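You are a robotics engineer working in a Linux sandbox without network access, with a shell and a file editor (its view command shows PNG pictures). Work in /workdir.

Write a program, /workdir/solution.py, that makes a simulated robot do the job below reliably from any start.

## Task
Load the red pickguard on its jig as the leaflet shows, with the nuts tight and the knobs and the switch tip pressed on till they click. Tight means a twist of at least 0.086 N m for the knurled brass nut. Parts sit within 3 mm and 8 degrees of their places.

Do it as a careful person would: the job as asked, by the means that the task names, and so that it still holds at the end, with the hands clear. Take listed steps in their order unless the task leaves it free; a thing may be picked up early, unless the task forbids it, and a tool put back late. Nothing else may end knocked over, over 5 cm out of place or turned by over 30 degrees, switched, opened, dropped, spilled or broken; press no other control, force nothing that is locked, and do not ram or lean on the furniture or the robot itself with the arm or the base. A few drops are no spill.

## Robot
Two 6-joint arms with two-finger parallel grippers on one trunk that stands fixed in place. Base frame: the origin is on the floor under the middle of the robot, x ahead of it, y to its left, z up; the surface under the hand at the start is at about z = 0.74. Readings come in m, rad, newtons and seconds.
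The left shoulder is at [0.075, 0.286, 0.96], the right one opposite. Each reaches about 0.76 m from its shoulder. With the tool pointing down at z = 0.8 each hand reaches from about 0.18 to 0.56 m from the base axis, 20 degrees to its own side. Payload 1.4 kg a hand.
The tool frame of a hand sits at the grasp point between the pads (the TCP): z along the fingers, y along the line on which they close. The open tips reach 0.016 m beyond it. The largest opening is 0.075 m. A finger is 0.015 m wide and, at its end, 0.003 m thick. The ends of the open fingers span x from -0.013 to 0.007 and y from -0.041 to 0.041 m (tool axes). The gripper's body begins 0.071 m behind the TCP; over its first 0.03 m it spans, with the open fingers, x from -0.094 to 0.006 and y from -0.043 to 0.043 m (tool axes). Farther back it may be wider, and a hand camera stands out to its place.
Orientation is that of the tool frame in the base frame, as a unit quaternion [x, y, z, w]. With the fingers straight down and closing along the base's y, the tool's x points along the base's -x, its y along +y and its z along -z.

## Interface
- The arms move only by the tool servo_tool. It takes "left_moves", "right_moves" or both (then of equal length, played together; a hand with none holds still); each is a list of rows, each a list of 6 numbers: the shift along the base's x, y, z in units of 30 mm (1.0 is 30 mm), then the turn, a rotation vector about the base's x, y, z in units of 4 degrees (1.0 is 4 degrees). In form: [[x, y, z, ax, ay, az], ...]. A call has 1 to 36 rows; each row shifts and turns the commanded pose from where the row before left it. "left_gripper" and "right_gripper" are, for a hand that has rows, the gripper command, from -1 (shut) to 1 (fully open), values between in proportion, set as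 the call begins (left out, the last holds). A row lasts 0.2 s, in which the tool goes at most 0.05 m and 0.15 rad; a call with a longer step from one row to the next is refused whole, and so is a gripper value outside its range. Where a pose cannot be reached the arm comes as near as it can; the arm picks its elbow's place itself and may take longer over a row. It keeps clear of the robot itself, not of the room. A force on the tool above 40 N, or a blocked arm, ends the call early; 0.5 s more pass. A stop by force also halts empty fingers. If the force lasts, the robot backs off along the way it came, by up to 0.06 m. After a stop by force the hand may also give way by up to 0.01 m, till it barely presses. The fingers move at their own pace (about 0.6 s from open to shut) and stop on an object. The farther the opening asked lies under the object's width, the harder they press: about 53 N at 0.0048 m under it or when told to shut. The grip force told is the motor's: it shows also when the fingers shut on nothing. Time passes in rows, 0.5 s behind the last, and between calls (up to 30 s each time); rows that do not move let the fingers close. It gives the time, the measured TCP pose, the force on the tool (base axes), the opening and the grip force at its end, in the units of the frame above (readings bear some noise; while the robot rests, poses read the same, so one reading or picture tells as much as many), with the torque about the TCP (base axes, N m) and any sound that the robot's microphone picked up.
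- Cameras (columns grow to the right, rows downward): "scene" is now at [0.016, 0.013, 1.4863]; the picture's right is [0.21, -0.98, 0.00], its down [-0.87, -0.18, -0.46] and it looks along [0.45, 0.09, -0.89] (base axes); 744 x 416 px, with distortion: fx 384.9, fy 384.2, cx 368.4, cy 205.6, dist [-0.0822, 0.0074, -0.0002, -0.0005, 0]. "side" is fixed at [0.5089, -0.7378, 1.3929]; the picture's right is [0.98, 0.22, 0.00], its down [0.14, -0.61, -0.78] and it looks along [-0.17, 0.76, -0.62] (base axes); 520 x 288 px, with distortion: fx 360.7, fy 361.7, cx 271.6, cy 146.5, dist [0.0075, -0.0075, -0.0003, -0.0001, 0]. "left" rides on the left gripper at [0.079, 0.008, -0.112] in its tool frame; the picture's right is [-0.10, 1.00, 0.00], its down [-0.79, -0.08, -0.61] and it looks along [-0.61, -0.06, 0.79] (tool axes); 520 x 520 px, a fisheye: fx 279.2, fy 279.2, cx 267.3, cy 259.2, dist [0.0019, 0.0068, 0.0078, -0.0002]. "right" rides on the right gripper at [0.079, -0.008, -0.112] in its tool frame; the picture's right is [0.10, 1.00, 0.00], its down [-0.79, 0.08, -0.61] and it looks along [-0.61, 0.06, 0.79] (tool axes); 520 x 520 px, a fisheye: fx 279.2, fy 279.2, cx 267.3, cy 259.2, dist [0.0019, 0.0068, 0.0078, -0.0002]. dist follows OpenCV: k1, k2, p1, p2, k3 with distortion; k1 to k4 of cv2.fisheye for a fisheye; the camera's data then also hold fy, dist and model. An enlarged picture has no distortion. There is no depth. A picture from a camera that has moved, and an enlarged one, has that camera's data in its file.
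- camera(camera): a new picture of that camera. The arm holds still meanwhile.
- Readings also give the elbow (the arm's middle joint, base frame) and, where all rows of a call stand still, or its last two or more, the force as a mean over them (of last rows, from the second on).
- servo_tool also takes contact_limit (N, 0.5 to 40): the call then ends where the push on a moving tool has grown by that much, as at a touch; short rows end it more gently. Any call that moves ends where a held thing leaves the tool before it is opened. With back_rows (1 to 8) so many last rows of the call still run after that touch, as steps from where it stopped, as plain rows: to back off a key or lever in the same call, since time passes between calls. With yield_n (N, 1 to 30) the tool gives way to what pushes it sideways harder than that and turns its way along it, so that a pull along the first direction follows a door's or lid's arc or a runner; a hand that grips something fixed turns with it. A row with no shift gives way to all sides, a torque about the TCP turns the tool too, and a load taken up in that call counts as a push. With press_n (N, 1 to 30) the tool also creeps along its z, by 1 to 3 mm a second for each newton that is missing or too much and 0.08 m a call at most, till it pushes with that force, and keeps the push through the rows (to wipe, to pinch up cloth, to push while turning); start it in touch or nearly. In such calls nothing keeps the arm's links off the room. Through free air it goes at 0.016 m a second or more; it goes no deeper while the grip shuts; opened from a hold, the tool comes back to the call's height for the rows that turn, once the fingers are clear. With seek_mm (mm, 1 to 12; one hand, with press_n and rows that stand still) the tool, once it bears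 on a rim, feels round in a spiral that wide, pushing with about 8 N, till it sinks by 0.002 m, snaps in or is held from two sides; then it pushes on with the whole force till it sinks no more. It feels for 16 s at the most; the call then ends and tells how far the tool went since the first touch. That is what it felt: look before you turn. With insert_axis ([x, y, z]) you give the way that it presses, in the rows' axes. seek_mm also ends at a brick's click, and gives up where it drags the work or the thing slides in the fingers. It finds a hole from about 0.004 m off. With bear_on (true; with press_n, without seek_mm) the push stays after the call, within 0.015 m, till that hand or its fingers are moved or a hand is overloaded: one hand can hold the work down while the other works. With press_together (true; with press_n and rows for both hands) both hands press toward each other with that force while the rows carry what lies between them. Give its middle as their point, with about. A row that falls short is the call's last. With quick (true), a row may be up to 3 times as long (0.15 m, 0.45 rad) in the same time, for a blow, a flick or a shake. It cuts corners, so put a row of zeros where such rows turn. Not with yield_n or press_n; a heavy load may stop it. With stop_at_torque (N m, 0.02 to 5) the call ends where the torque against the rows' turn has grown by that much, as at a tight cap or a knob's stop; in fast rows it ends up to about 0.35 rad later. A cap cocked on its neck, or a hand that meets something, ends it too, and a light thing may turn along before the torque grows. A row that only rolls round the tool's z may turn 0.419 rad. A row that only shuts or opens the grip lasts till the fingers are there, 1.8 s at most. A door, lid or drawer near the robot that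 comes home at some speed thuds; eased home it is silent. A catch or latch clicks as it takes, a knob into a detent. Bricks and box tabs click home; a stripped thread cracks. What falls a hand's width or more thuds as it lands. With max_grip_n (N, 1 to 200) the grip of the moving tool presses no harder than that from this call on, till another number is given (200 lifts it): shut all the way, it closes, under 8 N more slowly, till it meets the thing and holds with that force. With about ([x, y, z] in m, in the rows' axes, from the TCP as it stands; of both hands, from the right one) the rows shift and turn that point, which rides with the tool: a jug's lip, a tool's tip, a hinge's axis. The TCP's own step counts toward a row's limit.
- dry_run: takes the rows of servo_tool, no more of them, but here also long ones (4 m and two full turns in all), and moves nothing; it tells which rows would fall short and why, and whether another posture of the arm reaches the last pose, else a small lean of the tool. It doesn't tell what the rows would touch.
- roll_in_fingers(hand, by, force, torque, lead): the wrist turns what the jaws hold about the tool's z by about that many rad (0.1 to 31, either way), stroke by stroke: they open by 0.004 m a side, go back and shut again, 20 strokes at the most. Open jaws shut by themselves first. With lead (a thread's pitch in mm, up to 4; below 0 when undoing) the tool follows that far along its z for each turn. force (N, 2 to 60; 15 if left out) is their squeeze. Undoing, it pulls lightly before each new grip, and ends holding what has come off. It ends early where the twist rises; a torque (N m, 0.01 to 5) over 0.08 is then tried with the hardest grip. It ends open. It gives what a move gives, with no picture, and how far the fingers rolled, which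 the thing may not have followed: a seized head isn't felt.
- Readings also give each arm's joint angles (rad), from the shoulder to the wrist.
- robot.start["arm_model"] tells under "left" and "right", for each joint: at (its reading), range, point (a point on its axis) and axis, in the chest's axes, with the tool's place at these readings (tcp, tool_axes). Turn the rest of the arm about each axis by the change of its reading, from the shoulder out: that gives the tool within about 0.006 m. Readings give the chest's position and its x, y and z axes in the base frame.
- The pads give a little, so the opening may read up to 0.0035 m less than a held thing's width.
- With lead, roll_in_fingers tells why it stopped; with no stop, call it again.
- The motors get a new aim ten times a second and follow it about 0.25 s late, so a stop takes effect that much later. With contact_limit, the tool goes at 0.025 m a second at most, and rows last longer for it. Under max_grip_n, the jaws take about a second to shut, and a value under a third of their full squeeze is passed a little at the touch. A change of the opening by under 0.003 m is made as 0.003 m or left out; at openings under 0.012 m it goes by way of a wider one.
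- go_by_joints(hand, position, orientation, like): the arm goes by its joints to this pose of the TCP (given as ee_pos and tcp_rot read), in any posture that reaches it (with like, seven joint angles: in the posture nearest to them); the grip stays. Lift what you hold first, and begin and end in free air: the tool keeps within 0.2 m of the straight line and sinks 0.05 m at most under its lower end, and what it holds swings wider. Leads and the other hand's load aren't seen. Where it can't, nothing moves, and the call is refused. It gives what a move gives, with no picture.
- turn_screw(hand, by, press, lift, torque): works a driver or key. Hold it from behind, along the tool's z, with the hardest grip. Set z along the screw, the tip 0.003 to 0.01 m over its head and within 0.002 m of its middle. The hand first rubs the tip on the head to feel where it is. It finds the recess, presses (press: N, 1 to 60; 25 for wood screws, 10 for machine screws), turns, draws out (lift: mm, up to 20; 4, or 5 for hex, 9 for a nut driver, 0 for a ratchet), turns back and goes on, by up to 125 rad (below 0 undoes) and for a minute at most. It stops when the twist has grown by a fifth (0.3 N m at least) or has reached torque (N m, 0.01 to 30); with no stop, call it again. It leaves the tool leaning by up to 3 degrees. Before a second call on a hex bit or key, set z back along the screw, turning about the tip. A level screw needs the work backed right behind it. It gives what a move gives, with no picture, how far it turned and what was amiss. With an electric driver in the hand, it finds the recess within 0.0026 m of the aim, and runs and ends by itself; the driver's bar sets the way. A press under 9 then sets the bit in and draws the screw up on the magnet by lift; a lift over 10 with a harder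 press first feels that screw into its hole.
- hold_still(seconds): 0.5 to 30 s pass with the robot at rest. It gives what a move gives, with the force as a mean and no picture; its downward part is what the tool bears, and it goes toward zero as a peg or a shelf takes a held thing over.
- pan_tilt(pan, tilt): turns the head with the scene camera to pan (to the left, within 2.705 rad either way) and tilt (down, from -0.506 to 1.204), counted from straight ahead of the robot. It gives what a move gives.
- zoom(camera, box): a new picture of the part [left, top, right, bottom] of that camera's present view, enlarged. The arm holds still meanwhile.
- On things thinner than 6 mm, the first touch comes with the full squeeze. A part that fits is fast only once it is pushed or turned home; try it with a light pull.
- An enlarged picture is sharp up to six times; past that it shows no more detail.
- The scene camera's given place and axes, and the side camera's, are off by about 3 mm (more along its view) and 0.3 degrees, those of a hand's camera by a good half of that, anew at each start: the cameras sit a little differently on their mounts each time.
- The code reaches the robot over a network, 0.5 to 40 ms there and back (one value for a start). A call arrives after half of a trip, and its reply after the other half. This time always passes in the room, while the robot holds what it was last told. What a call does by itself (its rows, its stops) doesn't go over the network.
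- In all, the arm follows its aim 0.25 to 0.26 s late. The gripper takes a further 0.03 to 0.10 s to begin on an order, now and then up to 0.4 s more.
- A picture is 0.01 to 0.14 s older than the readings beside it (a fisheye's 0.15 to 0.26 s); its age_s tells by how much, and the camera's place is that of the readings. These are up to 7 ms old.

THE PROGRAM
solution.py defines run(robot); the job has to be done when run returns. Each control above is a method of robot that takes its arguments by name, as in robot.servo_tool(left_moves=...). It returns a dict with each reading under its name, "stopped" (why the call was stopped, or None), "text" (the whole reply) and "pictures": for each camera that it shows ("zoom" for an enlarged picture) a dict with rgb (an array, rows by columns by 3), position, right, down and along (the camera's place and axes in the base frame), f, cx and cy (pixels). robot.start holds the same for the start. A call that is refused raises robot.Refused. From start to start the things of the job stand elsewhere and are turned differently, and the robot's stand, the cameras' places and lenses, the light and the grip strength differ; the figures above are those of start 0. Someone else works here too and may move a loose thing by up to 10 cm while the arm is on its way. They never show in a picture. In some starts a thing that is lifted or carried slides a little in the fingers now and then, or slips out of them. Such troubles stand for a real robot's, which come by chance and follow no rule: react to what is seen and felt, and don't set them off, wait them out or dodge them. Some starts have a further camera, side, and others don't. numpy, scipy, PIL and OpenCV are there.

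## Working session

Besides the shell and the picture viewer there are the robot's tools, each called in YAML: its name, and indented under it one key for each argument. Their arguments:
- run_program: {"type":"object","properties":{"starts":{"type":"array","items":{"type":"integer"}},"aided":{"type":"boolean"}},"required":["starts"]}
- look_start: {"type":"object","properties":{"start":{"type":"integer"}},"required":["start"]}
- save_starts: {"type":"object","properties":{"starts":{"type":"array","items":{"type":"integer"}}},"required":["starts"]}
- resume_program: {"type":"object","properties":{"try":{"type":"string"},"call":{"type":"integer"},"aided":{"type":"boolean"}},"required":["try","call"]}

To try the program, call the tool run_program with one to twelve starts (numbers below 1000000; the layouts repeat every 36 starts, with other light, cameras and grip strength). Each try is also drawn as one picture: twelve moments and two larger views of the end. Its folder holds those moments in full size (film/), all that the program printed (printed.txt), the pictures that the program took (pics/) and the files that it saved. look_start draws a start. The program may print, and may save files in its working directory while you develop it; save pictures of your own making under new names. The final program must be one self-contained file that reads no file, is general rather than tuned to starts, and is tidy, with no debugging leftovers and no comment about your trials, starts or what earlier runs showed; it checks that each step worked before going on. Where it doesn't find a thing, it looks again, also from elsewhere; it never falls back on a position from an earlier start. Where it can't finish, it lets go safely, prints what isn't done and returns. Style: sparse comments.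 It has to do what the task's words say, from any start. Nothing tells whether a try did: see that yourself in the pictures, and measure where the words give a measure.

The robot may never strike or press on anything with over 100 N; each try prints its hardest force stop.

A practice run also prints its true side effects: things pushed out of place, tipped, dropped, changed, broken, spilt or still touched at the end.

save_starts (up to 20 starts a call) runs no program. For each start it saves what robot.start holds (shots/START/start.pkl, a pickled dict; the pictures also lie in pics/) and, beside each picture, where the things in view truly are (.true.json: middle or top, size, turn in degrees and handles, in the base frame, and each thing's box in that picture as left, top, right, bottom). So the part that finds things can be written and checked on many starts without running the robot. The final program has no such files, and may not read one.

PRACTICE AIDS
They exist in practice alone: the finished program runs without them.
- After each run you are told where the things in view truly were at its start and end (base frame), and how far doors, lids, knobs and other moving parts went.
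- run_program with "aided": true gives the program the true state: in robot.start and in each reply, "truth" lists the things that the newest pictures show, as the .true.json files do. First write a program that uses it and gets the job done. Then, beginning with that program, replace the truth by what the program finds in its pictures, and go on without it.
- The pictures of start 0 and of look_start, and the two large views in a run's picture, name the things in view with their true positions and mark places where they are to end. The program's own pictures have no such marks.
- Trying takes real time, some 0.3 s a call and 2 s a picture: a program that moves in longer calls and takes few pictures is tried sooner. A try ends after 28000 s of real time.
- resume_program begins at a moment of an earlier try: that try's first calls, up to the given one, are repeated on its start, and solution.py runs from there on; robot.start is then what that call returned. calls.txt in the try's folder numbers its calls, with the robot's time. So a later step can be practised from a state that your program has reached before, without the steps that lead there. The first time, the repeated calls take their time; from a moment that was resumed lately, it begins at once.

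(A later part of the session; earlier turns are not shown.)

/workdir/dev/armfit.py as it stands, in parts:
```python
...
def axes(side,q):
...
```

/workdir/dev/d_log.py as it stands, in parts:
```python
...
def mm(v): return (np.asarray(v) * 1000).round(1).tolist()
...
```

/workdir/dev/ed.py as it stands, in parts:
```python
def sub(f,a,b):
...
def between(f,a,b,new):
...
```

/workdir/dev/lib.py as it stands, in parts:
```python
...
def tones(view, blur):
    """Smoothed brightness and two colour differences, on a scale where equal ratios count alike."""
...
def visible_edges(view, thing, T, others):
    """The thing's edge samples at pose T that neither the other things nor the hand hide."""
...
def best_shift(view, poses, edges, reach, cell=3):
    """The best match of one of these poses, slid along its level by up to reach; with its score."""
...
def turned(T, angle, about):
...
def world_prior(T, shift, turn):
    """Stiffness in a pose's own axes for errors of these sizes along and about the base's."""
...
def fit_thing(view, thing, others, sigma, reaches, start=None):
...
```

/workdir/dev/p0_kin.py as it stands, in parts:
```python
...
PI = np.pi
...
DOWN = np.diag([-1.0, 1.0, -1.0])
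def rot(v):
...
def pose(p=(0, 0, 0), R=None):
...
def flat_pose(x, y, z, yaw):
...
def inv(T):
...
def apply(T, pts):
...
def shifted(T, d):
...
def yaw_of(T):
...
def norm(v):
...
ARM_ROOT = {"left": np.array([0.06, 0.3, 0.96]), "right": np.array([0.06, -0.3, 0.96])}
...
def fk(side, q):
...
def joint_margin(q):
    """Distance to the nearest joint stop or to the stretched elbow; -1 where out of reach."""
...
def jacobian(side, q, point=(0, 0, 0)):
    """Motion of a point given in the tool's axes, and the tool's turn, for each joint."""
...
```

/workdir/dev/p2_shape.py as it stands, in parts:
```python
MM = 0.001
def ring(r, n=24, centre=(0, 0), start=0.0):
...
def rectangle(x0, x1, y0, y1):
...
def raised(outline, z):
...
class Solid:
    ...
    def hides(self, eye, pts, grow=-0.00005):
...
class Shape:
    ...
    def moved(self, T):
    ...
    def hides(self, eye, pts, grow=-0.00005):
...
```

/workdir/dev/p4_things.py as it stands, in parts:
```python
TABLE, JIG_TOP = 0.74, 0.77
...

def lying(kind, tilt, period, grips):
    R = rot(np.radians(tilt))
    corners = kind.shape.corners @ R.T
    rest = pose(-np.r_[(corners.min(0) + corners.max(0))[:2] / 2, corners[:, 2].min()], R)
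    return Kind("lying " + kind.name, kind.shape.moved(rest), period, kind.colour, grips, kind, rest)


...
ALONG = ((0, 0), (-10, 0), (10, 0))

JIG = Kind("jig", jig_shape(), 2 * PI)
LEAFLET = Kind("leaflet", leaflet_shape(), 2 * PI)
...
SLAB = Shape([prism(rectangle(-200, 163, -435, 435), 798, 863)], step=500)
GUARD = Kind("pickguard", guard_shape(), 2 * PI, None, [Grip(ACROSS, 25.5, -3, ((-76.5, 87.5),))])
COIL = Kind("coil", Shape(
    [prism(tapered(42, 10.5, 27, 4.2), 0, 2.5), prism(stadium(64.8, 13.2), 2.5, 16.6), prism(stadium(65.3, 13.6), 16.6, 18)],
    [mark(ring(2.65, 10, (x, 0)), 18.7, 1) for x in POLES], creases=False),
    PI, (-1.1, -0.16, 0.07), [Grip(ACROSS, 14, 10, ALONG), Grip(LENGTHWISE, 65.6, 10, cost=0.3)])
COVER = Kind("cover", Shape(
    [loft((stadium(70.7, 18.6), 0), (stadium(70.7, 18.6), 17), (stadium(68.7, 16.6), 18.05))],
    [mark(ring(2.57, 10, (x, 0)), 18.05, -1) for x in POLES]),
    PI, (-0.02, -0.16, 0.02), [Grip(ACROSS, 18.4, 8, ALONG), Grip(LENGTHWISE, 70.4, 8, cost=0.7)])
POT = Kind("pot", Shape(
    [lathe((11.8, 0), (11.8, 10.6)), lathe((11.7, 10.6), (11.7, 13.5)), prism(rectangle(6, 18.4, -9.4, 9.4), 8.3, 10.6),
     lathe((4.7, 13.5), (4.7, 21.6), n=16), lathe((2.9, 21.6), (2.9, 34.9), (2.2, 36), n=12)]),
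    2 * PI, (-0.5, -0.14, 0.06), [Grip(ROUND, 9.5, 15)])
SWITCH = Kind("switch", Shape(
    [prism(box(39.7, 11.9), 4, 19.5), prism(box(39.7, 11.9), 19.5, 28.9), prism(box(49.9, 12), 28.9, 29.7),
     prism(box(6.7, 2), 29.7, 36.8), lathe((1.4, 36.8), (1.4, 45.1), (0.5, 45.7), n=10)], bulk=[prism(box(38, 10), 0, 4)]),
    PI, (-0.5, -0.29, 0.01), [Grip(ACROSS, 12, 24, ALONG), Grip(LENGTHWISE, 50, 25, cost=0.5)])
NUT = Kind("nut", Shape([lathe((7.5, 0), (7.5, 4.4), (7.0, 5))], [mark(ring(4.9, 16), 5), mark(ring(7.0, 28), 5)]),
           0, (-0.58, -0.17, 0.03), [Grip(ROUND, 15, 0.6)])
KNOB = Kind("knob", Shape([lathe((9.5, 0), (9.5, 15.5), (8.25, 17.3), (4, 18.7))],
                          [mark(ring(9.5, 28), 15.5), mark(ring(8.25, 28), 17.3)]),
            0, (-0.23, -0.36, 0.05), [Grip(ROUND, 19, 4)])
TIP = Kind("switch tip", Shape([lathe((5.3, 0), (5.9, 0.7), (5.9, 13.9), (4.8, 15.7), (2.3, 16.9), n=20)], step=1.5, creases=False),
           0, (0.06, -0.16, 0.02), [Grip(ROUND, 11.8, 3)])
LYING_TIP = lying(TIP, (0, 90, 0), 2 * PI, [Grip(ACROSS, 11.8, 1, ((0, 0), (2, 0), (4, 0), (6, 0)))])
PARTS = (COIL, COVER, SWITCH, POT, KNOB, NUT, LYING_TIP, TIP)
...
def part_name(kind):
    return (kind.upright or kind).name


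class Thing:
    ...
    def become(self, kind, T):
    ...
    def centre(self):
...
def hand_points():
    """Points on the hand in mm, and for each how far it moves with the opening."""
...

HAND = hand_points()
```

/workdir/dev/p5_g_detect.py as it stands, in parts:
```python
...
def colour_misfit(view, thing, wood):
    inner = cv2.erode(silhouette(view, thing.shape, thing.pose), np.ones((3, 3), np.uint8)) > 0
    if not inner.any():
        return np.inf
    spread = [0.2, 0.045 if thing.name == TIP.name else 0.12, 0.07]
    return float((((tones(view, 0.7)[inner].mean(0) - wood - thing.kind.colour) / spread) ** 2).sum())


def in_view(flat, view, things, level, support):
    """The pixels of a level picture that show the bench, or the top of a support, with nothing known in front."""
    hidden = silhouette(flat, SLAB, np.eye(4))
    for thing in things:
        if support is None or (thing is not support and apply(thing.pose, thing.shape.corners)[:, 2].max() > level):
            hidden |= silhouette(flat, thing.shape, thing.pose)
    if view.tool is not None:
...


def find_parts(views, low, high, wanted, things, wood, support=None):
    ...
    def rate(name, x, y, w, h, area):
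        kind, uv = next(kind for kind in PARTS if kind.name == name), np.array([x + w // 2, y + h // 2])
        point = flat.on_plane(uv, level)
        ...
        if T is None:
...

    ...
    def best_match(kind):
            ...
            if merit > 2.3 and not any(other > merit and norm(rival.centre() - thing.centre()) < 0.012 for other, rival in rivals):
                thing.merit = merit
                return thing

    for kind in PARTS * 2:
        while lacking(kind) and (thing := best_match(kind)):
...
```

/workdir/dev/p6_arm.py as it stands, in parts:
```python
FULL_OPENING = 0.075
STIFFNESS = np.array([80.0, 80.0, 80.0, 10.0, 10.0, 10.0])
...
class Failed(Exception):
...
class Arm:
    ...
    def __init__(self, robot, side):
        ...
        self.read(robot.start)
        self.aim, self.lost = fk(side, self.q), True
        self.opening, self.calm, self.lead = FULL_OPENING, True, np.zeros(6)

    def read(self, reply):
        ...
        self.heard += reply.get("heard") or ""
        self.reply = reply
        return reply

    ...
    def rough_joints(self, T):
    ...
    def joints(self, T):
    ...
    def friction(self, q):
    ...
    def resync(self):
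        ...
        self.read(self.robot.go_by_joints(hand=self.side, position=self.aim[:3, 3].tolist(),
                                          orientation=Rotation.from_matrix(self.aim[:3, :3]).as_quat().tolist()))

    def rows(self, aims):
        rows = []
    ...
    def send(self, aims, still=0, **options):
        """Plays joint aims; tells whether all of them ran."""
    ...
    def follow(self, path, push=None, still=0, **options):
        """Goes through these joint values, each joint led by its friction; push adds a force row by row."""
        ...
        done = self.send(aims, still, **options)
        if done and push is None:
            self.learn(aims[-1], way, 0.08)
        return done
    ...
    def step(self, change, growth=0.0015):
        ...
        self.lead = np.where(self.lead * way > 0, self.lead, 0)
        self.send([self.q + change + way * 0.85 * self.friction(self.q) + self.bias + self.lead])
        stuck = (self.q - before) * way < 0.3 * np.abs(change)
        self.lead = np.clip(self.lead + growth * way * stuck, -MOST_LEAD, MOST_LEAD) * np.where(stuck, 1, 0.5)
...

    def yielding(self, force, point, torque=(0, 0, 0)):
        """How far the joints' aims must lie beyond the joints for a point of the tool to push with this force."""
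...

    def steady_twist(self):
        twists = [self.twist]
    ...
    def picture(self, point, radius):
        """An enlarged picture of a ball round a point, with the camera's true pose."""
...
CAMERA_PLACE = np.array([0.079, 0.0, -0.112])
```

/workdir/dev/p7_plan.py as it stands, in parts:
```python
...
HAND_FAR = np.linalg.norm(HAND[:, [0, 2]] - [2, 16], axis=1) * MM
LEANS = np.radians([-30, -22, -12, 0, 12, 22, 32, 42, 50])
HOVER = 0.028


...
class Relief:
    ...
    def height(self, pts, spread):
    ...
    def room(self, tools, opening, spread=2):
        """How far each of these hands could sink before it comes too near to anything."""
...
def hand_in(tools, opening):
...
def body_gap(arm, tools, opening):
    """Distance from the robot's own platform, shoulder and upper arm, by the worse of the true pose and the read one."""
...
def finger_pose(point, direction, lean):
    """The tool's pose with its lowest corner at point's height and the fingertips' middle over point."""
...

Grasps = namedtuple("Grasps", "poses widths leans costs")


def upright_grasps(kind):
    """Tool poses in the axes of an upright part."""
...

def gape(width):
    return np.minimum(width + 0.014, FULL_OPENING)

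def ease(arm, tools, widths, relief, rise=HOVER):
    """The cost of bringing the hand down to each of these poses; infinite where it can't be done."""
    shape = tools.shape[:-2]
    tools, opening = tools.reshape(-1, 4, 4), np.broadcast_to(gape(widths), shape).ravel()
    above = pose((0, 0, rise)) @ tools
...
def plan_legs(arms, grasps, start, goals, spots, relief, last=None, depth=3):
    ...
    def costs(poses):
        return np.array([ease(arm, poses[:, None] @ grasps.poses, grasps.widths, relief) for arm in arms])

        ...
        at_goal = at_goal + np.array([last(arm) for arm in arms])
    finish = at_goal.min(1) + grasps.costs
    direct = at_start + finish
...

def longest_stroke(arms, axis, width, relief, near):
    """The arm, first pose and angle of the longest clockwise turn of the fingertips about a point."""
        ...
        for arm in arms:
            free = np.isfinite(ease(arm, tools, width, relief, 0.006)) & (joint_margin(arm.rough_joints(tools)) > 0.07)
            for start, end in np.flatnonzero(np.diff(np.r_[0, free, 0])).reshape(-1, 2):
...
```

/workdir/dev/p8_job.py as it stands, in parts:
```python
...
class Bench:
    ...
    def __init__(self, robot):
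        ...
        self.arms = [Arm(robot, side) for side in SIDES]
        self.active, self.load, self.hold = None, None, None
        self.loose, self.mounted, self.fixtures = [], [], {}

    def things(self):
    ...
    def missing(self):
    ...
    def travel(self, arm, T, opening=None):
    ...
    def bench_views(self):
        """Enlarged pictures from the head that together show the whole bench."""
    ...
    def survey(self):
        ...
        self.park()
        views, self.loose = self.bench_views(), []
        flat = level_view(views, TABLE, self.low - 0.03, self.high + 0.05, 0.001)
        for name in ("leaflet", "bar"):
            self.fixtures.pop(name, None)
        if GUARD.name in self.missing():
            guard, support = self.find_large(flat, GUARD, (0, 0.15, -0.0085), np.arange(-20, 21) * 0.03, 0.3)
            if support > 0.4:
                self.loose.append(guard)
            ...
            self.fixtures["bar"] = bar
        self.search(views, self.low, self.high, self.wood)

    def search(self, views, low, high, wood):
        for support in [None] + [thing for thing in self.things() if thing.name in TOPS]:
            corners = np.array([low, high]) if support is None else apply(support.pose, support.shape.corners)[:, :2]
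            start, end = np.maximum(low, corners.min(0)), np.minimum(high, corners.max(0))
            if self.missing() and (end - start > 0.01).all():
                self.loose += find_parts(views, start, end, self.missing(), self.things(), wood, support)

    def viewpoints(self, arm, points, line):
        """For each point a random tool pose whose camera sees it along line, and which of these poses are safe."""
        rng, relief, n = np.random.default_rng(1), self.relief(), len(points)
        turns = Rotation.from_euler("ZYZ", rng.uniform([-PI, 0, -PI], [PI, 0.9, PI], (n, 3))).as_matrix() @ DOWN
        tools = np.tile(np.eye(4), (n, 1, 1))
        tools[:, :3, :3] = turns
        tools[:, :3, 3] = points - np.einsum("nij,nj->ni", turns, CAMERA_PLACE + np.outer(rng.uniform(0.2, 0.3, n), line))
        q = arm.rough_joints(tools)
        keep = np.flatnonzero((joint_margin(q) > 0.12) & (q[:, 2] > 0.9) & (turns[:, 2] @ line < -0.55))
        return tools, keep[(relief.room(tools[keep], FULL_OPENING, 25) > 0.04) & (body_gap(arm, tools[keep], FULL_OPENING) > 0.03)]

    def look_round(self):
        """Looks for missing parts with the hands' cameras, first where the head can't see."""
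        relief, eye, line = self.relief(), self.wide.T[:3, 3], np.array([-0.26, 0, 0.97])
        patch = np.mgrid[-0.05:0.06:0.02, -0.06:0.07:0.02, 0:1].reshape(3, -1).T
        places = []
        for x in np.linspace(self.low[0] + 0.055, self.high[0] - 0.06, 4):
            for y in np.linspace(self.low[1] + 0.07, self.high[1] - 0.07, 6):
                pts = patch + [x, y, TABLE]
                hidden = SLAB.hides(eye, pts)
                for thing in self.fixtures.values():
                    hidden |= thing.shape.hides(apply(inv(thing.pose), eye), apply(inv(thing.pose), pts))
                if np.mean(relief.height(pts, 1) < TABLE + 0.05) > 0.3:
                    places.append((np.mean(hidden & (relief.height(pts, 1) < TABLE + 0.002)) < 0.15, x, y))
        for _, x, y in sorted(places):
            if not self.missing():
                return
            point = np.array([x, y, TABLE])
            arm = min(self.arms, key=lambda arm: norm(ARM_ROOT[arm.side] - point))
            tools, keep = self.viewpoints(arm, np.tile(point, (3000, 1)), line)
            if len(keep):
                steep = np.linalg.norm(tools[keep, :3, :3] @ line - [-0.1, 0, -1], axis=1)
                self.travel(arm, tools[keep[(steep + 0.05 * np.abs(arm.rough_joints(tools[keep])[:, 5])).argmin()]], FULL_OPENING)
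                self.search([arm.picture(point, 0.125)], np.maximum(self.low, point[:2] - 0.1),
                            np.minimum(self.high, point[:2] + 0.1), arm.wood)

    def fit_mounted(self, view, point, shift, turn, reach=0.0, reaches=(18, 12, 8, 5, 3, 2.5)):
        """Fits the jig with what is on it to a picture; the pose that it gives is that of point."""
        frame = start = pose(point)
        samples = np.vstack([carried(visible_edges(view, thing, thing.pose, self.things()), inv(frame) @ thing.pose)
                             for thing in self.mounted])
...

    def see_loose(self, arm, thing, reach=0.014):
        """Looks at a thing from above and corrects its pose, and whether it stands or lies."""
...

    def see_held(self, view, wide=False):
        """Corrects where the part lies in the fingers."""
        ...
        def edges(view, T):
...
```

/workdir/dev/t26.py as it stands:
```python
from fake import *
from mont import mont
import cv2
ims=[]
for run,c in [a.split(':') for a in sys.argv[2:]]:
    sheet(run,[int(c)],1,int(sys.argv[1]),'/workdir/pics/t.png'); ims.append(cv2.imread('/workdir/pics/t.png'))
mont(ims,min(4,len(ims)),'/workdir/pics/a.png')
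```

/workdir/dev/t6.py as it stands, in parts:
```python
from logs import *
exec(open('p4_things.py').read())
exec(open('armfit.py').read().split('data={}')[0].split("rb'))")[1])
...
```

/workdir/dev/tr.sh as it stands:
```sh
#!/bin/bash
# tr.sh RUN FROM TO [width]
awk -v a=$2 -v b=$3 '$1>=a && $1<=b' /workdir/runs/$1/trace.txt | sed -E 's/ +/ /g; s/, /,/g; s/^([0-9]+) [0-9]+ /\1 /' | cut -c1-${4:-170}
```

```bash
cd /workdir/dev; rm d_res.py; ./tr.sh 030_start12 286 345 190 | grep -v "^[0-9]* move" | head -48
```

```text
286 fit fit_mounted sup 0.77 n 196 [-0.3,-0.4,-1.0] [-0.0,0.1,0.0]
286 fit see_held sup 0.73 n 100 [-0.2,-0.1,0.1] [0.0,-0.1,0.1]
286 sight (1) part-point [-0.8,-1.6,-14.4] -0.5
288 grip (1) 28.5
290 fit fit_mounted sup 0.74 n 258 [-0.7,0.4,0.4] [0.0,-0.0,0.1]
290 sight (1) 
290 fit check_seated sup 0.79 n 137 [-0.1,-0.4,0.6] [-0.3,-0.1,0.1]
290 fit refit sup 0.78 n 137 [-0.0,0.2,0.0] [-0.0,-0.0,0.2]
290 check_seated (1) SEATED cover [-0.0,0.2,0.0] [-0.0,-0.0,0.2]
290 STEP 7 pot
290 PICK pot right [289.6,-339.8,740.0] w 9.5 lean -0 final
292 fit see_loose sup 0.54 n 165 [-0.1,0.2,-0.2] [-0.1,-0.1,4.0]
292 fit see_loose sup 0.51 n 169 [0.1,0.1,-0.2] [-0.0,-0.1,-1.1]
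292 fit see_loose sup 0.52 n 158 [0.2,0.2,-0.4] [-0.1,-0.1,0.6]
295 settle (1) err 0.1 at [-0.1,0.0,0.3] [0.0,0.0,0.0]
296 grip (1) 7.7
298 fit see_held sup 0.55 n 109 [0.7,-0.1,0.3] [-0.8,-0.1,1.1]
301 fit fit_mounted sup 0.82 n 99 [0.2,-0.4,-0.4] [0.0,-0.0,0.0]
301 fit see_held sup 0.52 n 110 [0.1,-0.2,-0.3] [1.1,0.4,-0.5]
301 sight (1) part-point [-0.3,1.3,8.0] -0.6
303 settle (2) err 0.5 at [1.0,0.9,4.1] [0.8,0.2,-0.4]
305 fit fit_mounted sup 0.83 n 93 [-0.1,0.0,0.5] [0.0,0.0,-0.1]
305 fit see_held sup 0.50 n 108 [-0.0,0.4,0.2] [0.4,0.3,0.3]
305 sight (2) part-point [1.1,1.4,3.7] -0.2
308 settle (3) err 0.3 at [0.7,0.6,1.4] [0.9,0.7,0.1]
318 feel True -0.6,-0.7,-0.3 -0.7,-0.1,-1.5 -0.7,-0.3,-1.6 -0.7,-0.3,-1.7 -0.7,-0.3,-1.8 -0.4,-0.2,-1.8 -0.4,-0.2,-1.9 -0.4,-0.2,-1.9 -0.1,-0.4,-1.9 -0.3,-0.3,-2.1 [0.3,1.1,0.1]
319 descend (1) f 1.5 above 5.7 z -3.3 F [1.3,1.0,6.9] 
320 fit fit_mounted sup 0.78 n 87 [0.2,0.0,-1.9] [-0.0,-0.0,0.1]
320 fit see_held sup 0.57 n 106 [0.3,-0.2,-0.3] [0.6,-0.2,-0.2]
320 sight (1) part-point [-0.5,-0.7,-1.7] -0.4
323 settle (2) err 0.5 at [0.9,1.3,2.4] [0.1,-0.5,0.0]
325 fit fit_mounted sup 0.83 n 95 [-0.6,0.2,-0.4] [-0.0,0.0,0.1]
325 fit see_held sup 0.56 n 109 [-0.1,0.1,-0.1] [0.3,-0.0,0.3]
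325 sight (2) part-point [1.4,1.3,2.8] -0.0
333 settle (8) err 1.5 at [1.3,1.0,0.3] [0.7,-0.6,0.1]
341 feel True 0.2,-0.2,-0.3 -0.2,-0.6,-0.8 -0.7,-0.4,-1.9 -0.5,-0.5,-1.8 -0.5,-0.3,-1.8 -0.5,-0.3,-2.0 -0.4,-0.2,-2.0 -0.4,-0.3,-2.1 [0.3,-0.2,0.1]
342 descend (1) f 1.5 above 6.0 z -3.0 F [0.2,-0.5,5.5] 
343 fit fit_mounted sup 0.79 n 89 [0.8,-0.3,-1.5] [-0.0,0.0,-0.1]
343 fit see_held sup 0.58 n 107 [0.3,-0.1,-0.1] [0.1,-0.2,0.2]
343 sight (1) part-point [-0.9,0.3,-1.6] 0.1
```

```bash
cd /workdir/dev && python t26.py 480 030_start12:320 030_start12:343 030_start12:355 2>&1 | tail -3
```

```text
(no output)
```

View /workdir/pics/a.png

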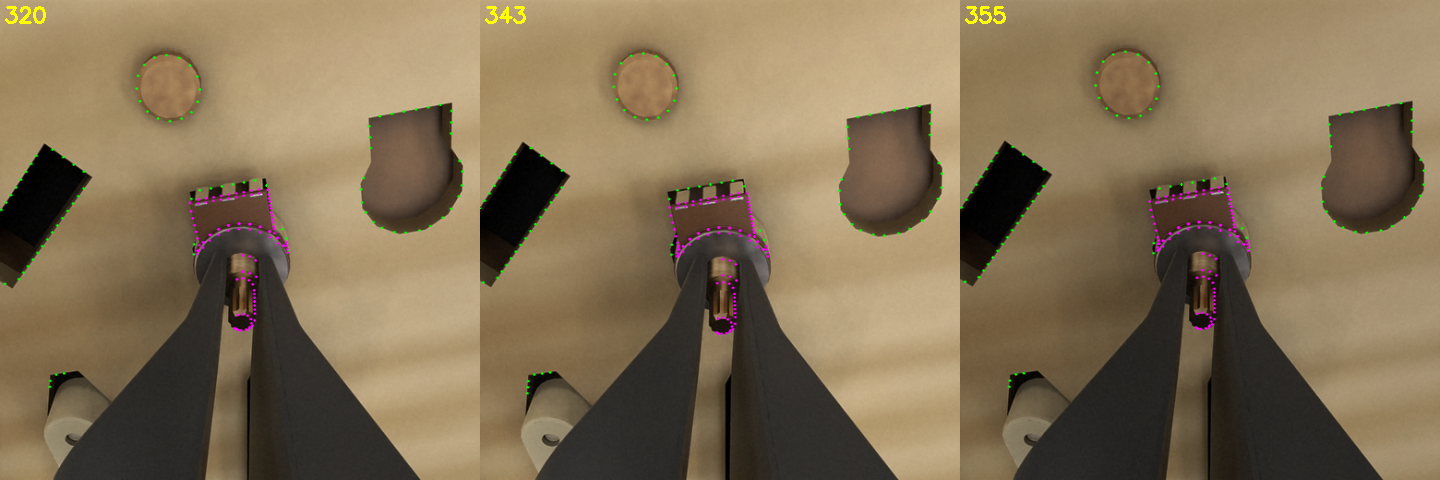

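```bash
cd /workdir/dev && ./tr.sh 030_start12 346 440 150 | grep -E "feel|descend|sight|grip|SEATED" | sed -E 's/feel (True|False) .* ([^ ]+ [^ ]+)$/feel \1 \2/' | head -40
```

```text
350 sight (2) part-point [1.4,1.4,3.6] -0.0
353 feel True -0.2,-0.4,-2.0 [-0.1,-0.1,0.1]
354 descend (1) f 1.5 above 5.7 z -3.3 F [0.3,1.7,6.3] 
355 sight (1) part-point [-0.6,-0.8,-1.7] -0.1
359 sight (2) part-point [0.8,0.8,3.0] -0.6
379 feel False -0.3,0.1,-1.8 -0.3,0.1,
384 sight (2) part-point [0.3,0.2,2.0] -0.3
391 feel True -0.5,-0.2,-2.0 [0.4,0.1,-0.2]
392 descend (1) f 1.5 above 5.5 z -3.5 F [0.2,1.1,6.1] 
393 sight (1) part-point [-0.8,0.4,-1.6] -0.3
398 sight (2) part-point [0.4,0.9,2.1] -0.3
408 feel True -0.3,-0.1,-2.1 [-0.1,0.1,-0.1]
409 descend (1) f 1.5 above 5.6 z -3.4 F [0.4,0.3,5.7] 
410 sight (1) part-point [-0.5,-0.7,-1.7] -0.6
419 sight (2) part-point [0.2,1.9,1.3] -0.1
428 feel True -0.1,-0.5,-2.5 [0.1,-0.3,0.1]
429 descend (1) f 1.5 above -0.5 z -9.5 F [0.1,1.3,3.6] 
430 sight (1) part-point [-0.1,1.3,-9.0] -0.2
432 grip (1) 18.9
434 sight (1) 
434 check_seated (1) SEATED pot [-0.2,0.5,0.0] [-0.0,-0.0,0.1]
```

```bash
cd /workdir/dev && cp -r /workdir/dev /tmp/dev_backup_1800 2>/dev/null; grep -h " swing " ../runs/030_start*/trace.txt | awk '{for(i=1;i<=NF;i++) if($i=="twist" && $(i-1)<0) print $(i+1)}' | sort -n | awk '{a[NR]=$1} END {print NR, a[1], a[int(NR*.05)], a[int(NR*.5)], a[int(NR*.95)], a[int(NR*.98)], a[int(NR*.99)], a[NR]}'; grep -h steady_twist ../runs/030_start*/trace.txt | awk '{printf "%s ", $NF}'; echo; cat t34.py | head -40; sed -n 1,60p smoke.py | cut -c1-200
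```

```text
1237 -0.04 -0.01 0.03 0.11 0.16 0.22 0.53
0.203 0.185 0.145 0.200 0.152 0.380 0.165 0.255 0.150 0.307 0.258 0.147 0.265 0.210 0.238 
# which parts can be taken, with which family of grasps
from smoke import *
def fam(kind,ext,tol):
    rows=[]
    L=np.radians([-40,-35,-30,-22,-12,0,12,22,32,42,50,55,59]) if ext else m.LEANS
    top=kind.shape.corners[:,2].max()*1000
    for g in kind.grips:
        places=g.places
        if ext and g.directions==m.ACROSS and kind in(m.COIL,m.COVER): places=[(x,0) for x in (0,10,-10,18,-18,25,-25)]
        for d in np.radians(g.directions):
          for b in np.radians([0,15,-15,30,-30] if tol and g.directions==m.ACROSS else [0,5,-5] if tol and g.directions==m.LENGTHWISE else [0]):
            for p in places:
              for tips in ([g.tips,top-4.5] if ext else [g.tips]):
                for l in L: rows.append((m.finger_pose(np.r_[p,tips]*1e-3,d+b,l),g.width*1e-3/np.cos(b)+0.015*abs(np.tan(b))))
    return np.array([r[0] for r in rows]),np.array([r[1] for r in rows])
from functools import cache
FAM={}
for st in range(18):
    m.TAP=m.Tap(R(st)); job=m.Job(m.TAP); layout(job,st); out=[]
    for step in m.STEPS:
        best=None
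        for t in [t for t in job.loose if t.name==step.kind.name]:
            rel=job.relief(t)
            for lev,(e,o) in enumerate(((0,0),(1,0),(1,1))):
                key=(t.kind.name,lev); FAM[key]=FAM.get(key) or fam(t.kind,e,o); P,W=FAM[key]
                if any(np.isfinite(m.ease(a,t.pose@P,W,rel)).any() for a in job.arms): break
            else: lev=3
            if best is None or lev<best[0]: best=(lev,t)
        lev,t=best; job.loose.remove(t); r=t.pose[:2,3]-m.ARM_ROOT['right'][:2]
        if lev: out.append('%s L%d %s d%.3f ang%.0f'%(t.name,lev,m.mm(t.pose[:2,3]),m.norm(r),np.degrees(m.wrap(m.yaw_of(t.pose)-np.arctan2(r[1],r[0]),np.pi))))
    print(st,m.mm(job.jig.pose[:2,3]),out)
# ideal kinematic robot, vision switched off: checks the code paths and the planner on true layouts
from fake import *
import time,os
from t2 import truth
from scipy.spatial.transform import Rotation
m=load_solution()
class R:
    fake=True
    class Refused(Exception): pass
    def __init__(s,st):
        s.start=pickle.load(open(f'../shots/{st}/start.pkl','rb')); s.t=0; s.w={k:0.075 for k in m.SIDES}; s.tw=0; s.turn=0
        s.T={k:m.pose(s.start[k+'_ee_pos'],Rotation.from_quat(s.start[k+'_tcp_rot']).as_matrix()) for k in m.SIDES}
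    def reply(s):
        r=dict(time=s.t,stopped=None,text='',pictures={},heard='snap')
        for k in m.SIDES:
            q=m.ik(k,s.T[k]); assert np.isfinite(q).all()
            j=q*([-1,1,1,1,1,1] if k=='left' else [1,1,1,1,-1,-1])+[0,0,0,0,np.pi/2,0]
            r.update({k+'_joint angles':np.insert(j,2,0),k+'_ee_pos':s.T[k][:3,3].copy(),k+'_tcp_rot':Rotation.from_matrix(s.T[k][:3,:3]).as_quat(),k+'_width':s.w[k],k+'_moment':[0,0,max(0,s.turn-36)*
        return r
    def go_by_joints(s,hand,position,orientation): s.t+=0.7; s.T[hand]=m.pose(position,Rotation.from_quat(orientation).as_matrix()); return s.reply()
    def servo_tool(s,**kw):
        for k in m.SIDES:
            if k+'_gripper' in kw: s.w[k]=(kw[k+'_gripper']+1)*0.0375 or s.width; s.t+=0.5
            for row in kw.get(k+'_moves',[]):
                assert m.norm(row[:3])*.03<=.05 and m.norm(row[3:])*np.radians(4)<=.15
                s.T[k]=m.pose(s.T[k][:3,3]+np.array(row[:3])*.03,m.rot(np.radians(4)*np.array(row[3:]))@s.T[k][:3,:3]); s.t+=0.2
                if s.w[k]==0.015 and s.screw: s.turn-=row[5]*np.radians(4)
        s.t+=0.5; return s.reply()
K={'coil':m.COIL,'cover':m.COVER,'potentiometer':m.POT,'switch':m.SWITCH,'nut':m.NUT,'knob':m.KNOB,'pickguard':m.GUARD}
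def layout(job,st):
    TR=truth(st); g=[t for t in TR if 'guard' in t['name']][0]
    job.jig=m.Thing(m.JIG,m.flat_pose(g['centre'][0],g['centre'][1]-0.24,m.JIG_TOP,0)); job.mounted=[job.jig]
    if os.path.exists(f'lay/{st}.pkl'): D=pickle.load(open(f'lay/{st}.pkl','rb')); job.jig.pose=D['J']
    KN={k.name:k for k in m.KINDS}; job.scene_error=np.eye(4); J=job.jig.pose; job.lay_out(J)
    for t in TR:
        k=K.get(t['name'].split()[-1])
        if k is None: continue
        T=m.flat_pose(*t['centre'][:2],t['foot_top_z'][0],np.radians(t['yaw']+(90 if k is m.GUARD else 0)))
        if k is m.POT: T=T@m.pose((-0.003,0,0))
        job.loose.append(m.Thing(k,T))
        if k is m.GUARD: job.fixtures['stand']=m.Thing(m.STAND,T)
    job.fixtures['leaflet']=m.Thing(m.LEAFLET,J@m.pose((0.16,0,-0.03))); job.fixtures['bar']=m.Thing(m.BAR,J@m.flat_pose(-0.17,-0.235,-0.03,np.pi/2))
    rng=np.random.default_rng(st)
    if os.path.exists(f'lay/{st}.pkl'):
        job.loose=[m.Thing(KN[n],T) for n,T in D['loose']]; job.fixtures={n:m.Thing(KN[n],T) for n,T in D['fix'].items()}
    for name in job.missing():
        k=m.LYING_TIP if 'tip' in name else [k for k in m.PARTS if k.name==name][0]; rel=job.relief()
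        while 1:
            p=np.r_[rng.uniform(J[:2,3]+[-0.2,-0.37],J[:2,3]+[0.15,-0.13]),m.TABLE]
            if rel.height(p[None],22)[0]<0.742 and p[0]>0.2: break
        job.loose.append(m.Thing(k,m.flat_pose(*p,rng.uniform(0,6.28))))
    job.wide=m.View(job.robot.start['pictures']['scene'])
def sight(s,arm,point,radius,target=None,wide=False):
    s.robot._r.t+=1
    if s.load: s.load.pose=arm.tool()@s.hold
    v=arm.lens(); v.width=arm.width; return v
m.Job.sight=sight; m.Job.see_loose=lambda *a:None; m.Job.see_held=lambda *a:None; m.Job.refit=lambda *a:None
m.Arm.picture=lambda s,*a:None; m.Arm.friction=lambda s,q:np.zeros(6); m.fit_thing=lambda v,t,*a:m.Fit(t.pose,0.8,100,None)
m.TAPQ=1; m.Job.survey=m.Job.look_round=lambda s:None
_p=m.Job.pick
```

```bash
cd /workdir/dev && cat > e40.py <<'EOF'
from ed import *
# ---- p4
f='p4_things.py'
between(f,'def lying(','JIG = Kind(','''def lying(kind, tilt, period, grips, top=()):
    R = rot(np.radians(tilt))
    corners = kind.shape.corners @ R.T
    rest = pose(-np.r_[(corners.min(0) + corners.max(0))[:2] / 2, corners[:, 2].min()], R)
    return Kind("lying " + kind.name, kind.shape.moved(rest), period, kind.colour, grips, top, kind, rest)


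def along(*places):
    return [(x, 0) for x in places]


def across(*places):
    return [(0, y) for y in places]


# A grip: directions of closing in degrees, width, height of the fingertips, and places on the part, in mm.
# From a cost of 1 on it only serves to fetch a part that can't be taken otherwise.
Grip = namedtuple("Grip", "directions width tips places cost", defaults=(along(0), 0.0))
# A kind's colour is in tones against the jig's wood; top is where a fingertip may bear to slide it.
# A part that lies is a kind of its own, which a quarter turn makes the upright one.
Kind = namedtuple("Kind", "name shape period colour grips top upright rest", defaults=(None, (), (), None, None))
ROUND, ACROSS, LENGTHWISE = tuple(range(0, 360, 15)), (90, 270), (0, 180)
MIDDLE, ENDS = along(0, -10, 10), along(0, -10, 10, -18, 18, -25, 25)

''')
sub(f,'''PI, (-1.1, -0.16, 0.07), [Grip(ACROSS, 14, 10, ALONG), Grip(LENGTHWISE, 65.6, 10, cost=0.3)])''',
'''PI, (-1.1, -0.16, 0.07), [Grip(ACROSS, 14, 10, MIDDLE), Grip(LENGTHWISE, 65.6, 10, cost=0.3),
                              Grip(ACROSS, 14, 13.5, ENDS, 1.0), Grip(LENGTHWISE, 65.6, 13.5, cost=1.2)], raised(ENDS, 18.3))''')
sub(f,'''PI, (-0.02, -0.16, 0.02), [Grip(ACROSS, 18.4, 8, ALONG), Grip(LENGTHWISE, 70.4, 8, cost=0.7)])''',
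'''PI, (-0.02, -0.16, 0.02), [Grip(ACROSS, 18.4, 8, MIDDLE), Grip(LENGTHWISE, 70.4, 8, cost=0.7),
                               Grip(ACROSS, 18.4, 12.5, ENDS, 1.0), Grip(LENGTHWISE, 70.4, 12.5, cost=1.5)], raised(ENDS, 18))''')
sub(f,'[Grip(ROUND, 9.5, 15)])','[Grip(ROUND, 9.5, 15), Grip(ROUND, 5.8, 25, cost=1.0)])')
sub(f,'[Grip(ACROSS, 12, 24, ALONG), Grip(LENGTHWISE, 50, 25, cost=0.5)])',
 '[Grip(ACROSS, 12, 24, MIDDLE), Grip(LENGTHWISE, 50, 25, cost=0.5)], raised(along(-12, 12), 29.7))')
sub(f,'[Grip(ROUND, 15, 0.6)])','[Grip(ROUND, 15, 0.6)], raised(along(0), 5))')
sub(f,'[Grip(ROUND, 19, 4)])','[Grip(ROUND, 19, 4), Grip(ROUND, 19, 11, cost=1.0)], raised(along(0), 18.7))')
between(f,'LYING_TIP = ','TOPS = ','''LYING_TIP = lying(TIP, (0, 90, 0), 2 * PI, [Grip(ACROSS, 11.8, 1, along(0, 2, 4, 6)), Grip(LENGTHWISE, 16.9, 1, cost=1.0)],
                  raised(along(0), 11.8))
NUT_ON_EDGE = lying(NUT, (0, 90, 0), PI, [Grip(ACROSS, 15, 0.6, along(0, 2, 3.5, 5))])
NUT_UPSIDE_DOWN = lying(NUT_ON_EDGE, (0, 90, 0), 2 * PI, [Grip(ACROSS, 15, 0.6, along(0, -2, 2))])
PARTS = (COIL, COVER, SWITCH, POT, KNOB, NUT, LYING_TIP, TIP)
FALLEN = (NUT_ON_EDGE,)
SHINY = (POT.name, SWITCH.name, NUT.name, KNOB.name)
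''')
sub(f,'return (kind.upright or kind).name','return part_name(kind.upright) if kind.upright else kind.name')
# ---- p5
f='p5_g_detect.py'
between(f,'    spread = [0.2, 0.045','def in_view(','''    miss = tones(view, 0.7)[inner].mean(0) - wood - thing.kind.colour
    spread = [0.5 if miss[0] > 0 and thing.name in SHINY else 0.2, 0.045 if thing.name == TIP.name else 0.12, 0.07]
    return float(((miss / spread) ** 2).sum())


''')
sub(f,'kind in PARTS if kind.name == name','kind in PARTS + FALLEN if kind.name == name')
sub(f,'for kind in PARTS * 2:','for kind in PARTS * 2 + FALLEN:')
sub(f,'                thing.merit = merit\n','')
# ---- p6
f='p6_arm.py'
sub(f,'self.aim, self.lost = fk(side, self.q), True','self.aim, self.rest, self.lost = fk(side, self.q), self.q, True')
sub(f,'''.as_quat().tolist()))
''','''.as_quat().tolist()))
        self.rest = self.q
''')
sub(f,'''        if done and push is None:
''','''        self.rest = self.q
        if done and push is None and still > 1:
''')
sub(f,'''        self.send([self.q + change + way * 0.85 * self.friction(self.q) + self.bias + self.lead])
''','''        self.send([np.where(way, self.q, self.rest) + change + way * 0.85 * self.friction(self.q) + self.bias + self.lead])
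        self.rest = np.where(way, self.q, self.rest)
''')
sub(f,'''        self.reply = reply
''','')
EOF
cat ed.py; python e40.py && grep -n "reply\[" d_spy.py | cut -c1-60
```

```text
def sub(f,a,b):
    s=open(f).read(); assert s.count(a)==1,(f,a,s.count(a)); open(f,'w').write(s.replace(a,b))
def between(f,a,b,new):
    s=open(f).read(); i=s.index(a); j=s.index(b,i) if b else len(s); open(f,'w').write(s[:i]+new+s[j:])
7:spy(Job,'descend',lambda s,r,arm,level,f:'f %s above %s z 
```

```bash
cd /workdir/dev && cat > e41.py <<'EOF'
from ed import *
f='p4_things.py'
sub(f,'''NUT_UPSIDE_DOWN = lying(NUT_ON_EDGE, (0, 90, 0), 2 * PI, [Grip(ACROSS, 15, 0.6, along(0, -2, 2))])''',
'''NUT_UPSIDE_DOWN = lying(NUT_ON_EDGE, (0, 90, 0), 0, [Grip(ACROSS, 15, 0.6, along(0, -2, 2))])._replace(shape=NUT.shape)''')
sub(f,'HAND = hand_points()','HAND = hand_points()\nFINGERTIPS = raised(rectangle(-3, 7, -3, 3), 16) * MM')
f='p6_arm.py'
between(f,'    def yielding(','    def steady_twist','''    def bear(self, path, forces, point, still=0):
        """Follows a path while a point of the tool pushes down with these forces."""
        forces = np.broadcast_to(forces, len(path))
        return self.follow(path, [jacobian(self.side, q, point)[2] * -f / STIFFNESS for q, f in zip(path, forces)], still)

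    def swing(self, T, axis, angle, force=0.0, step=0.14):
        """Turns the tool from pose T about a vertical axis while it bears down; tells whether it got there."""
        speeds = np.ones(int(abs(angle) / step) + 1 + (abs(angle) > 0.5))
        speeds[[0, -1]] = 0.6
        path = [self.joints(turned(T, a, axis)) for a in angle * np.cumsum(speeds) / speeds.sum()]
        return self.bear(path, force, apply(inv(T), axis))

''')
f='p7_plan.py'
sub(f,'[-30, -22, -12, 0, 12, 22, 32, 42, 50]','[-40, -30, -22, -12, 0, 12, 22, 32, 42, 50, 55, 59]')
between(f,'def upright_grasps','def gape','''def grasps_of(kind, awkward):
    """Tool poses in the axes of a part."""
    rows = []
    for grip in kind.grips:
        for direction, place, lean in product(np.radians(grip.directions), grip.places, LEANS):
            cost = grip.cost + 0.01 * norm(np.subtract(place, grip.places[0])) + 0.6 * (lean - 0.1) ** 2
            far_out = not -0.53 < lean < 0.88
            if awkward or (grip.cost < 1 and not far_out):
                rows.append((finger_pose(np.r_[place, grip.tips] * MM, direction, lean), grip.width * MM, cost + 0.7 * far_out))
    return Grasps(*map(np.array, zip(*rows)))


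''')
sub(f,'"poses widths leans costs"','"poses widths costs"')
sub(f,'def ease(arm, tools, widths, relief','def ease(arm, tools, openings, relief')
sub(f,'np.broadcast_to(gape(widths), shape)','np.broadcast_to(openings, shape)')
sub(f,'grasps.poses, grasps.widths, relief) for arm in arms','grasps.poses, gape(grasps.widths), relief) for arm in arms')
sub(f,'finish = at_goal.min(1) + grasps.costs','finish = at_goal.min(1) + grasps.costs + grasps.costs ** 2')
sub(f,'def longest_stroke(arms, axis, width,','def longest_stroke(arms, axis, opening,')
sub(f,'ease(arm, tools, width, relief, 0.006)','ease(arm, tools, opening, relief, 0.006)')
sub(f,'def longest_stroke(','''def random_tools(n, most_lean):
    tools = np.tile(np.eye(4), (n, 1, 1))
    angles = np.random.default_rng(1).uniform([-PI, 0, -PI], [PI, most_lean, PI], (n, 3))
    tools[:, :3, :3] = Rotation.from_euler("ZYZ", angles).as_matrix() @ DOWN
    return tools


def lowest_point(tools):
    """Where the shut fingertips touch a level face, in the tool's axes."""
    heights = tools[..., 2, :3] @ FINGERTIPS.T
    weights = np.exp((heights.min(-1, keepdims=True) - heights) / 0.001)
    return weights @ FINGERTIPS / weights.sum(-1, keepdims=True)


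def slides(arms, thing, relief):
    """Ways to slide a part that keep it upright and clear of the rest: the cost, the point to bear on and the shift."""
    T, grasps = thing.pose, grasps_of(thing.kind, False)
    outline, lengths = apply(T, thing.shape.edges[::3, :3]), np.arange(0, 0.11, 0.005)
    base = cv2.convexHull(np.float32(thing.shape.corners[thing.shape.corners[:, 2] < 0.002, :2] / MM))
    for way in raised(ring(1, 24), 0):
        ahead = way @ T[:3, :3]
        steady = [p for p in thing.kind.top if cv2.pointPolygonTest(base, (p + BENCH_FRICTION * p[2] * ahead)[:2].tolist(), True) > 1]
        crowd = (relief.height(outline + lengths[:, None, None] * way, 3) > T[2, 3] + 0.002).mean(1)
        free = np.cumprod(crowd <= np.minimum.accumulate(crowd) + 0.02).sum()
        for length in lengths[4:free:4] if steady else ():
            end = shifted(T, length * way)
            tools = np.array([turned(end, a, end[:3, 3]) for a in (-0.3, 0, 0.3)])[:, None] @ grasps.poses
            grasping = np.min([ease(arm, tools, gape(grasps.widths), relief) + grasps.costs for arm in arms], (0, 2))
            far = min(norm((end[:3, 3] - ARM_ROOT[arm.side])[:2]) for arm in arms)
            yield (np.minimum(grasping, 3).mean() + 8 * max(far - 0.56, 0) + 3 * length,
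                   apply(T, max(steady, key=lambda p: p @ ahead) * MM), length * way)


def plan_slide(arms, thing, relief):
    """The arm, the pose in which its shut fingertips bear on a part, and the shift that brings the part within reach."""
    tools = random_tools(4000, 1.3)
    tools[:, :3, 3] = -np.einsum("nij,nj->ni", tools[:, :3, :3], lowest_point(tools))
    tools = tools[hand_in(tools, 0)[..., 2].min(1) > -0.0012]
    for _, point, shift in sorted(slides(arms, thing, relief), key=lambda option: option[0])[:30]:
        along_way = np.array([pose(point + s * shift) for s in (0, 0.3, 0.6, 1)])[:, None] @ tools
        costs = np.array([ease(arm, along_way, 0.0, relief).max(0) + tools[:, 2, 2] for arm in arms])
        a, i = np.unravel_index(costs.argmin(), costs.shape)
        if np.isfinite(costs[a, i]):
            return arms[a], along_way[0, i], shift
    raise Failed("the %s is out of reach" % thing.name)


def longest_stroke(''')
sub(f,'HOVER = 0.028','HOVER = 0.028\nBENCH_FRICTION = 0.4')
sub('p0_kin.py','from functools import cache\n','from functools import cache\nfrom itertools import product\n')

f='p8_job.py'
sub(f,'''        self.active, self.load, self.hold = None, None, None
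''','''        self.active, self.load, self.hold, self.started = None, None, None, None
''')
sub(f,'''        views, self.loose = self.bench_views(), []
''','''        views, known = self.bench_views(), self.loose
        self.loose = [self.started] if self.started else []
''')
sub(f,'''        self.search(views, self.low, self.high, self.wood)
''','''        self.search(views, self.low, self.high, self.wood)
        for thing in known:
            taken = any(norm(other.centre() - thing.centre()) < 0.015 for other in self.loose)
            if thing.name in self.missing() and not taken and self.hidden(apply(thing.pose, thing.shape.corners)).mean() > 0.2:
                self.loose.append(thing)

    def hidden(self, pts):
        """Which points the head can't see."""
        eye = self.wide.T[:3, 3]
        return np.any([SLAB.hides(eye, pts)] + [thing.shape.hides(apply(inv(thing.pose), eye), apply(inv(thing.pose), pts))
                                               for thing in [self.jig, *self.fixtures.values()]], 0)
''')
sub(f,'''        if GUARD.name in self.missing():
''','''        if GUARD.name in self.missing():
            self.fixtures.pop("stand", None)
''') if 0 else None
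between(f,'    def viewpoints(','    def fit_mounted(','''    def viewpoints(self, arm, points, line):
        """For each point a random tool pose whose camera sees it along line, and which of these poses are safe."""
        tools = random_tools(len(points), 0.9)
        turns, distances = tools[:, :3, :3], np.linspace(0.2, 0.3, len(points))
        tools[:, :3, 3] = points - np.einsum("nij,nj->ni", turns, CAMERA_PLACE + np.outer(distances, line))
        q = arm.rough_joints(tools)
        keep = np.flatnonzero((joint_margin(q) > 0.12) & (q[:, 2] > 0.9) & (turns[:, 2] @ line < -0.55))
        clear = self.relief().room(tools[keep], FULL_OPENING, 25) > 0.04
        return tools, keep[clear & (body_gap(arm, tools[keep], FULL_OPENING) > 0.03)]

    def go_over(self, point):
        """Brings a hand's camera as straight over a point as it gets; gives that arm, if there is one."""
        line, options = np.array([-0.26, 0, 0.97]), []
        for arm in self.arms:
            tools, keep = self.viewpoints(arm, np.tile(point, (4000, 1)), line)
            costs = (np.linalg.norm(tools[keep, :3, :3] @ line - [-0.05, 0, -1], axis=1)
                     + 0.05 * np.abs(arm.rough_joints(tools[keep])[:, 5]) + 0.15 * (arm is not self.active))
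            options += [(cost, arm, T) for cost, T in zip(costs, tools[keep])]
        if options:
            _, arm, T = min(options, key=lambda option: option[0])
            arm.drift = np.eye(4)
            self.travel(arm, T, FULL_OPENING)
            return arm

    def look_round(self, name=None):
        """Looks for missing parts with the hands' cameras where the head can't see; for a named one, everywhere."""
        relief, patch, places = self.relief(), np.mgrid[-0.05:0.06:0.02, -0.06:0.07:0.02, 0:1].reshape(3, -1).T, []
        for x in np.linspace(self.low[0] + 0.055, self.high[0] - 0.06, 4):
            for y in np.linspace(self.low[1] + 0.07, self.high[1] - 0.07, 6):
                pts = patch + [x, y, TABLE]
                if np.mean(relief.height(pts, 1) < TABLE + 0.05) > 0.3:
                    places.append((np.mean(self.hidden(pts) & (relief.height(pts, 1) < TABLE + 0.002)) < 0.15, y > 0.1, x, y))
        for plain, _, x, y in sorted(places):
            if name and any(thing.name == name for thing in self.loose) or not (name or self.missing() and not plain):
                return
            point = np.array([x, y, TABLE])
            if arm := self.go_over(point):
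                self.search([arm.picture(point, 0.125)], np.maximum(self.low, point[:2] - 0.1),
                            np.minimum(self.high, point[:2] + 0.1), arm.wood)

''')
between(f,'    def see_loose(','    def see_held(','''    def match(self, view, thing, kind, reach, span):
        """The best fit of a kind near where a thing is known to be, turned by up to span."""
        others, step = [other for other in self.things() if other is not thing], min(0.003 / kind.shape.radius, 0.26)
        trial = Thing(kind, thing.pose if kind is thing.kind else flat_pose(*thing.centre()[:2], self.level(thing), yaw_of(thing.pose)))
        turns = np.arange(-int(span / step), int(span / step) + 1) * step
        starts = [best_shift(view, [turned(trial.pose, a, trial.centre()) for a in group],
                             lambda view, T: visible_edges(view, trial, T, others), reach)
                  for group in np.array_split(turns, int(np.ceil(len(turns) / max(3, len(turns) / 8))))]
        starts = [trial.pose] + [T for _, T in sorted(starts, key=lambda pair: -pair[0])[:3] if T is not None]
        return max((fit_thing(view, trial, others, world_prior(T, [0.005, 0.005, 0.0015], [0.008, 0.008, 0.1]), (10, 7, 5, 3, 2.5), T)
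                    for T in starts), key=lambda fit: fit.support)

    def level(self, thing):
        return apply(thing.pose, thing.shape.corners)[:, 2].min()

    def see_loose(self, arm, thing, reach=0.014):
        """Looks at a thing under the hand and corrects its pose."""
        view = arm.picture(thing.centre(), thing.shape.radius + reach + 0.006)
        fit = self.match(view, thing, thing.kind, reach, PI if thing.kind is POT else 0.1 * (thing.kind.period > 0))
        if fit.support < 0.37:
            self.forget(thing)
        thing.pose = fit.pose

    def inspect(self, thing, reach=0.014):
        """Looks at a thing from above, where it shows best whether it stands or lies, and which way round."""
        arm = self.go_over(thing.centre())
        if arm:
            view = arm.picture(thing.centre(), thing.shape.radius + reach + 0.012)
            kinds = [thing.kind] + [kind for kind in PARTS + FALLEN if part_name(kind) == thing.name and kind is not thing.kind]
            fits = [(self.match(view, thing, kind, reach, kind.period / 2), kind) for kind in kinds]
            fit, kind = max(fits, key=lambda pair: pair[0].support + 0.02 * (pair[1] is thing.kind))
            if fit.support < 0.37:
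                self.forget(thing)
            thing.become(kind, fit.pose)

    def forget(self, thing):
        self.loose.remove(thing)
        self.started = None if thing is self.started else self.started
        raise Failed("the %s is not where it was" % thing.name)

''')
EOF
python e41.py && echo ok
```

```text
ok
```

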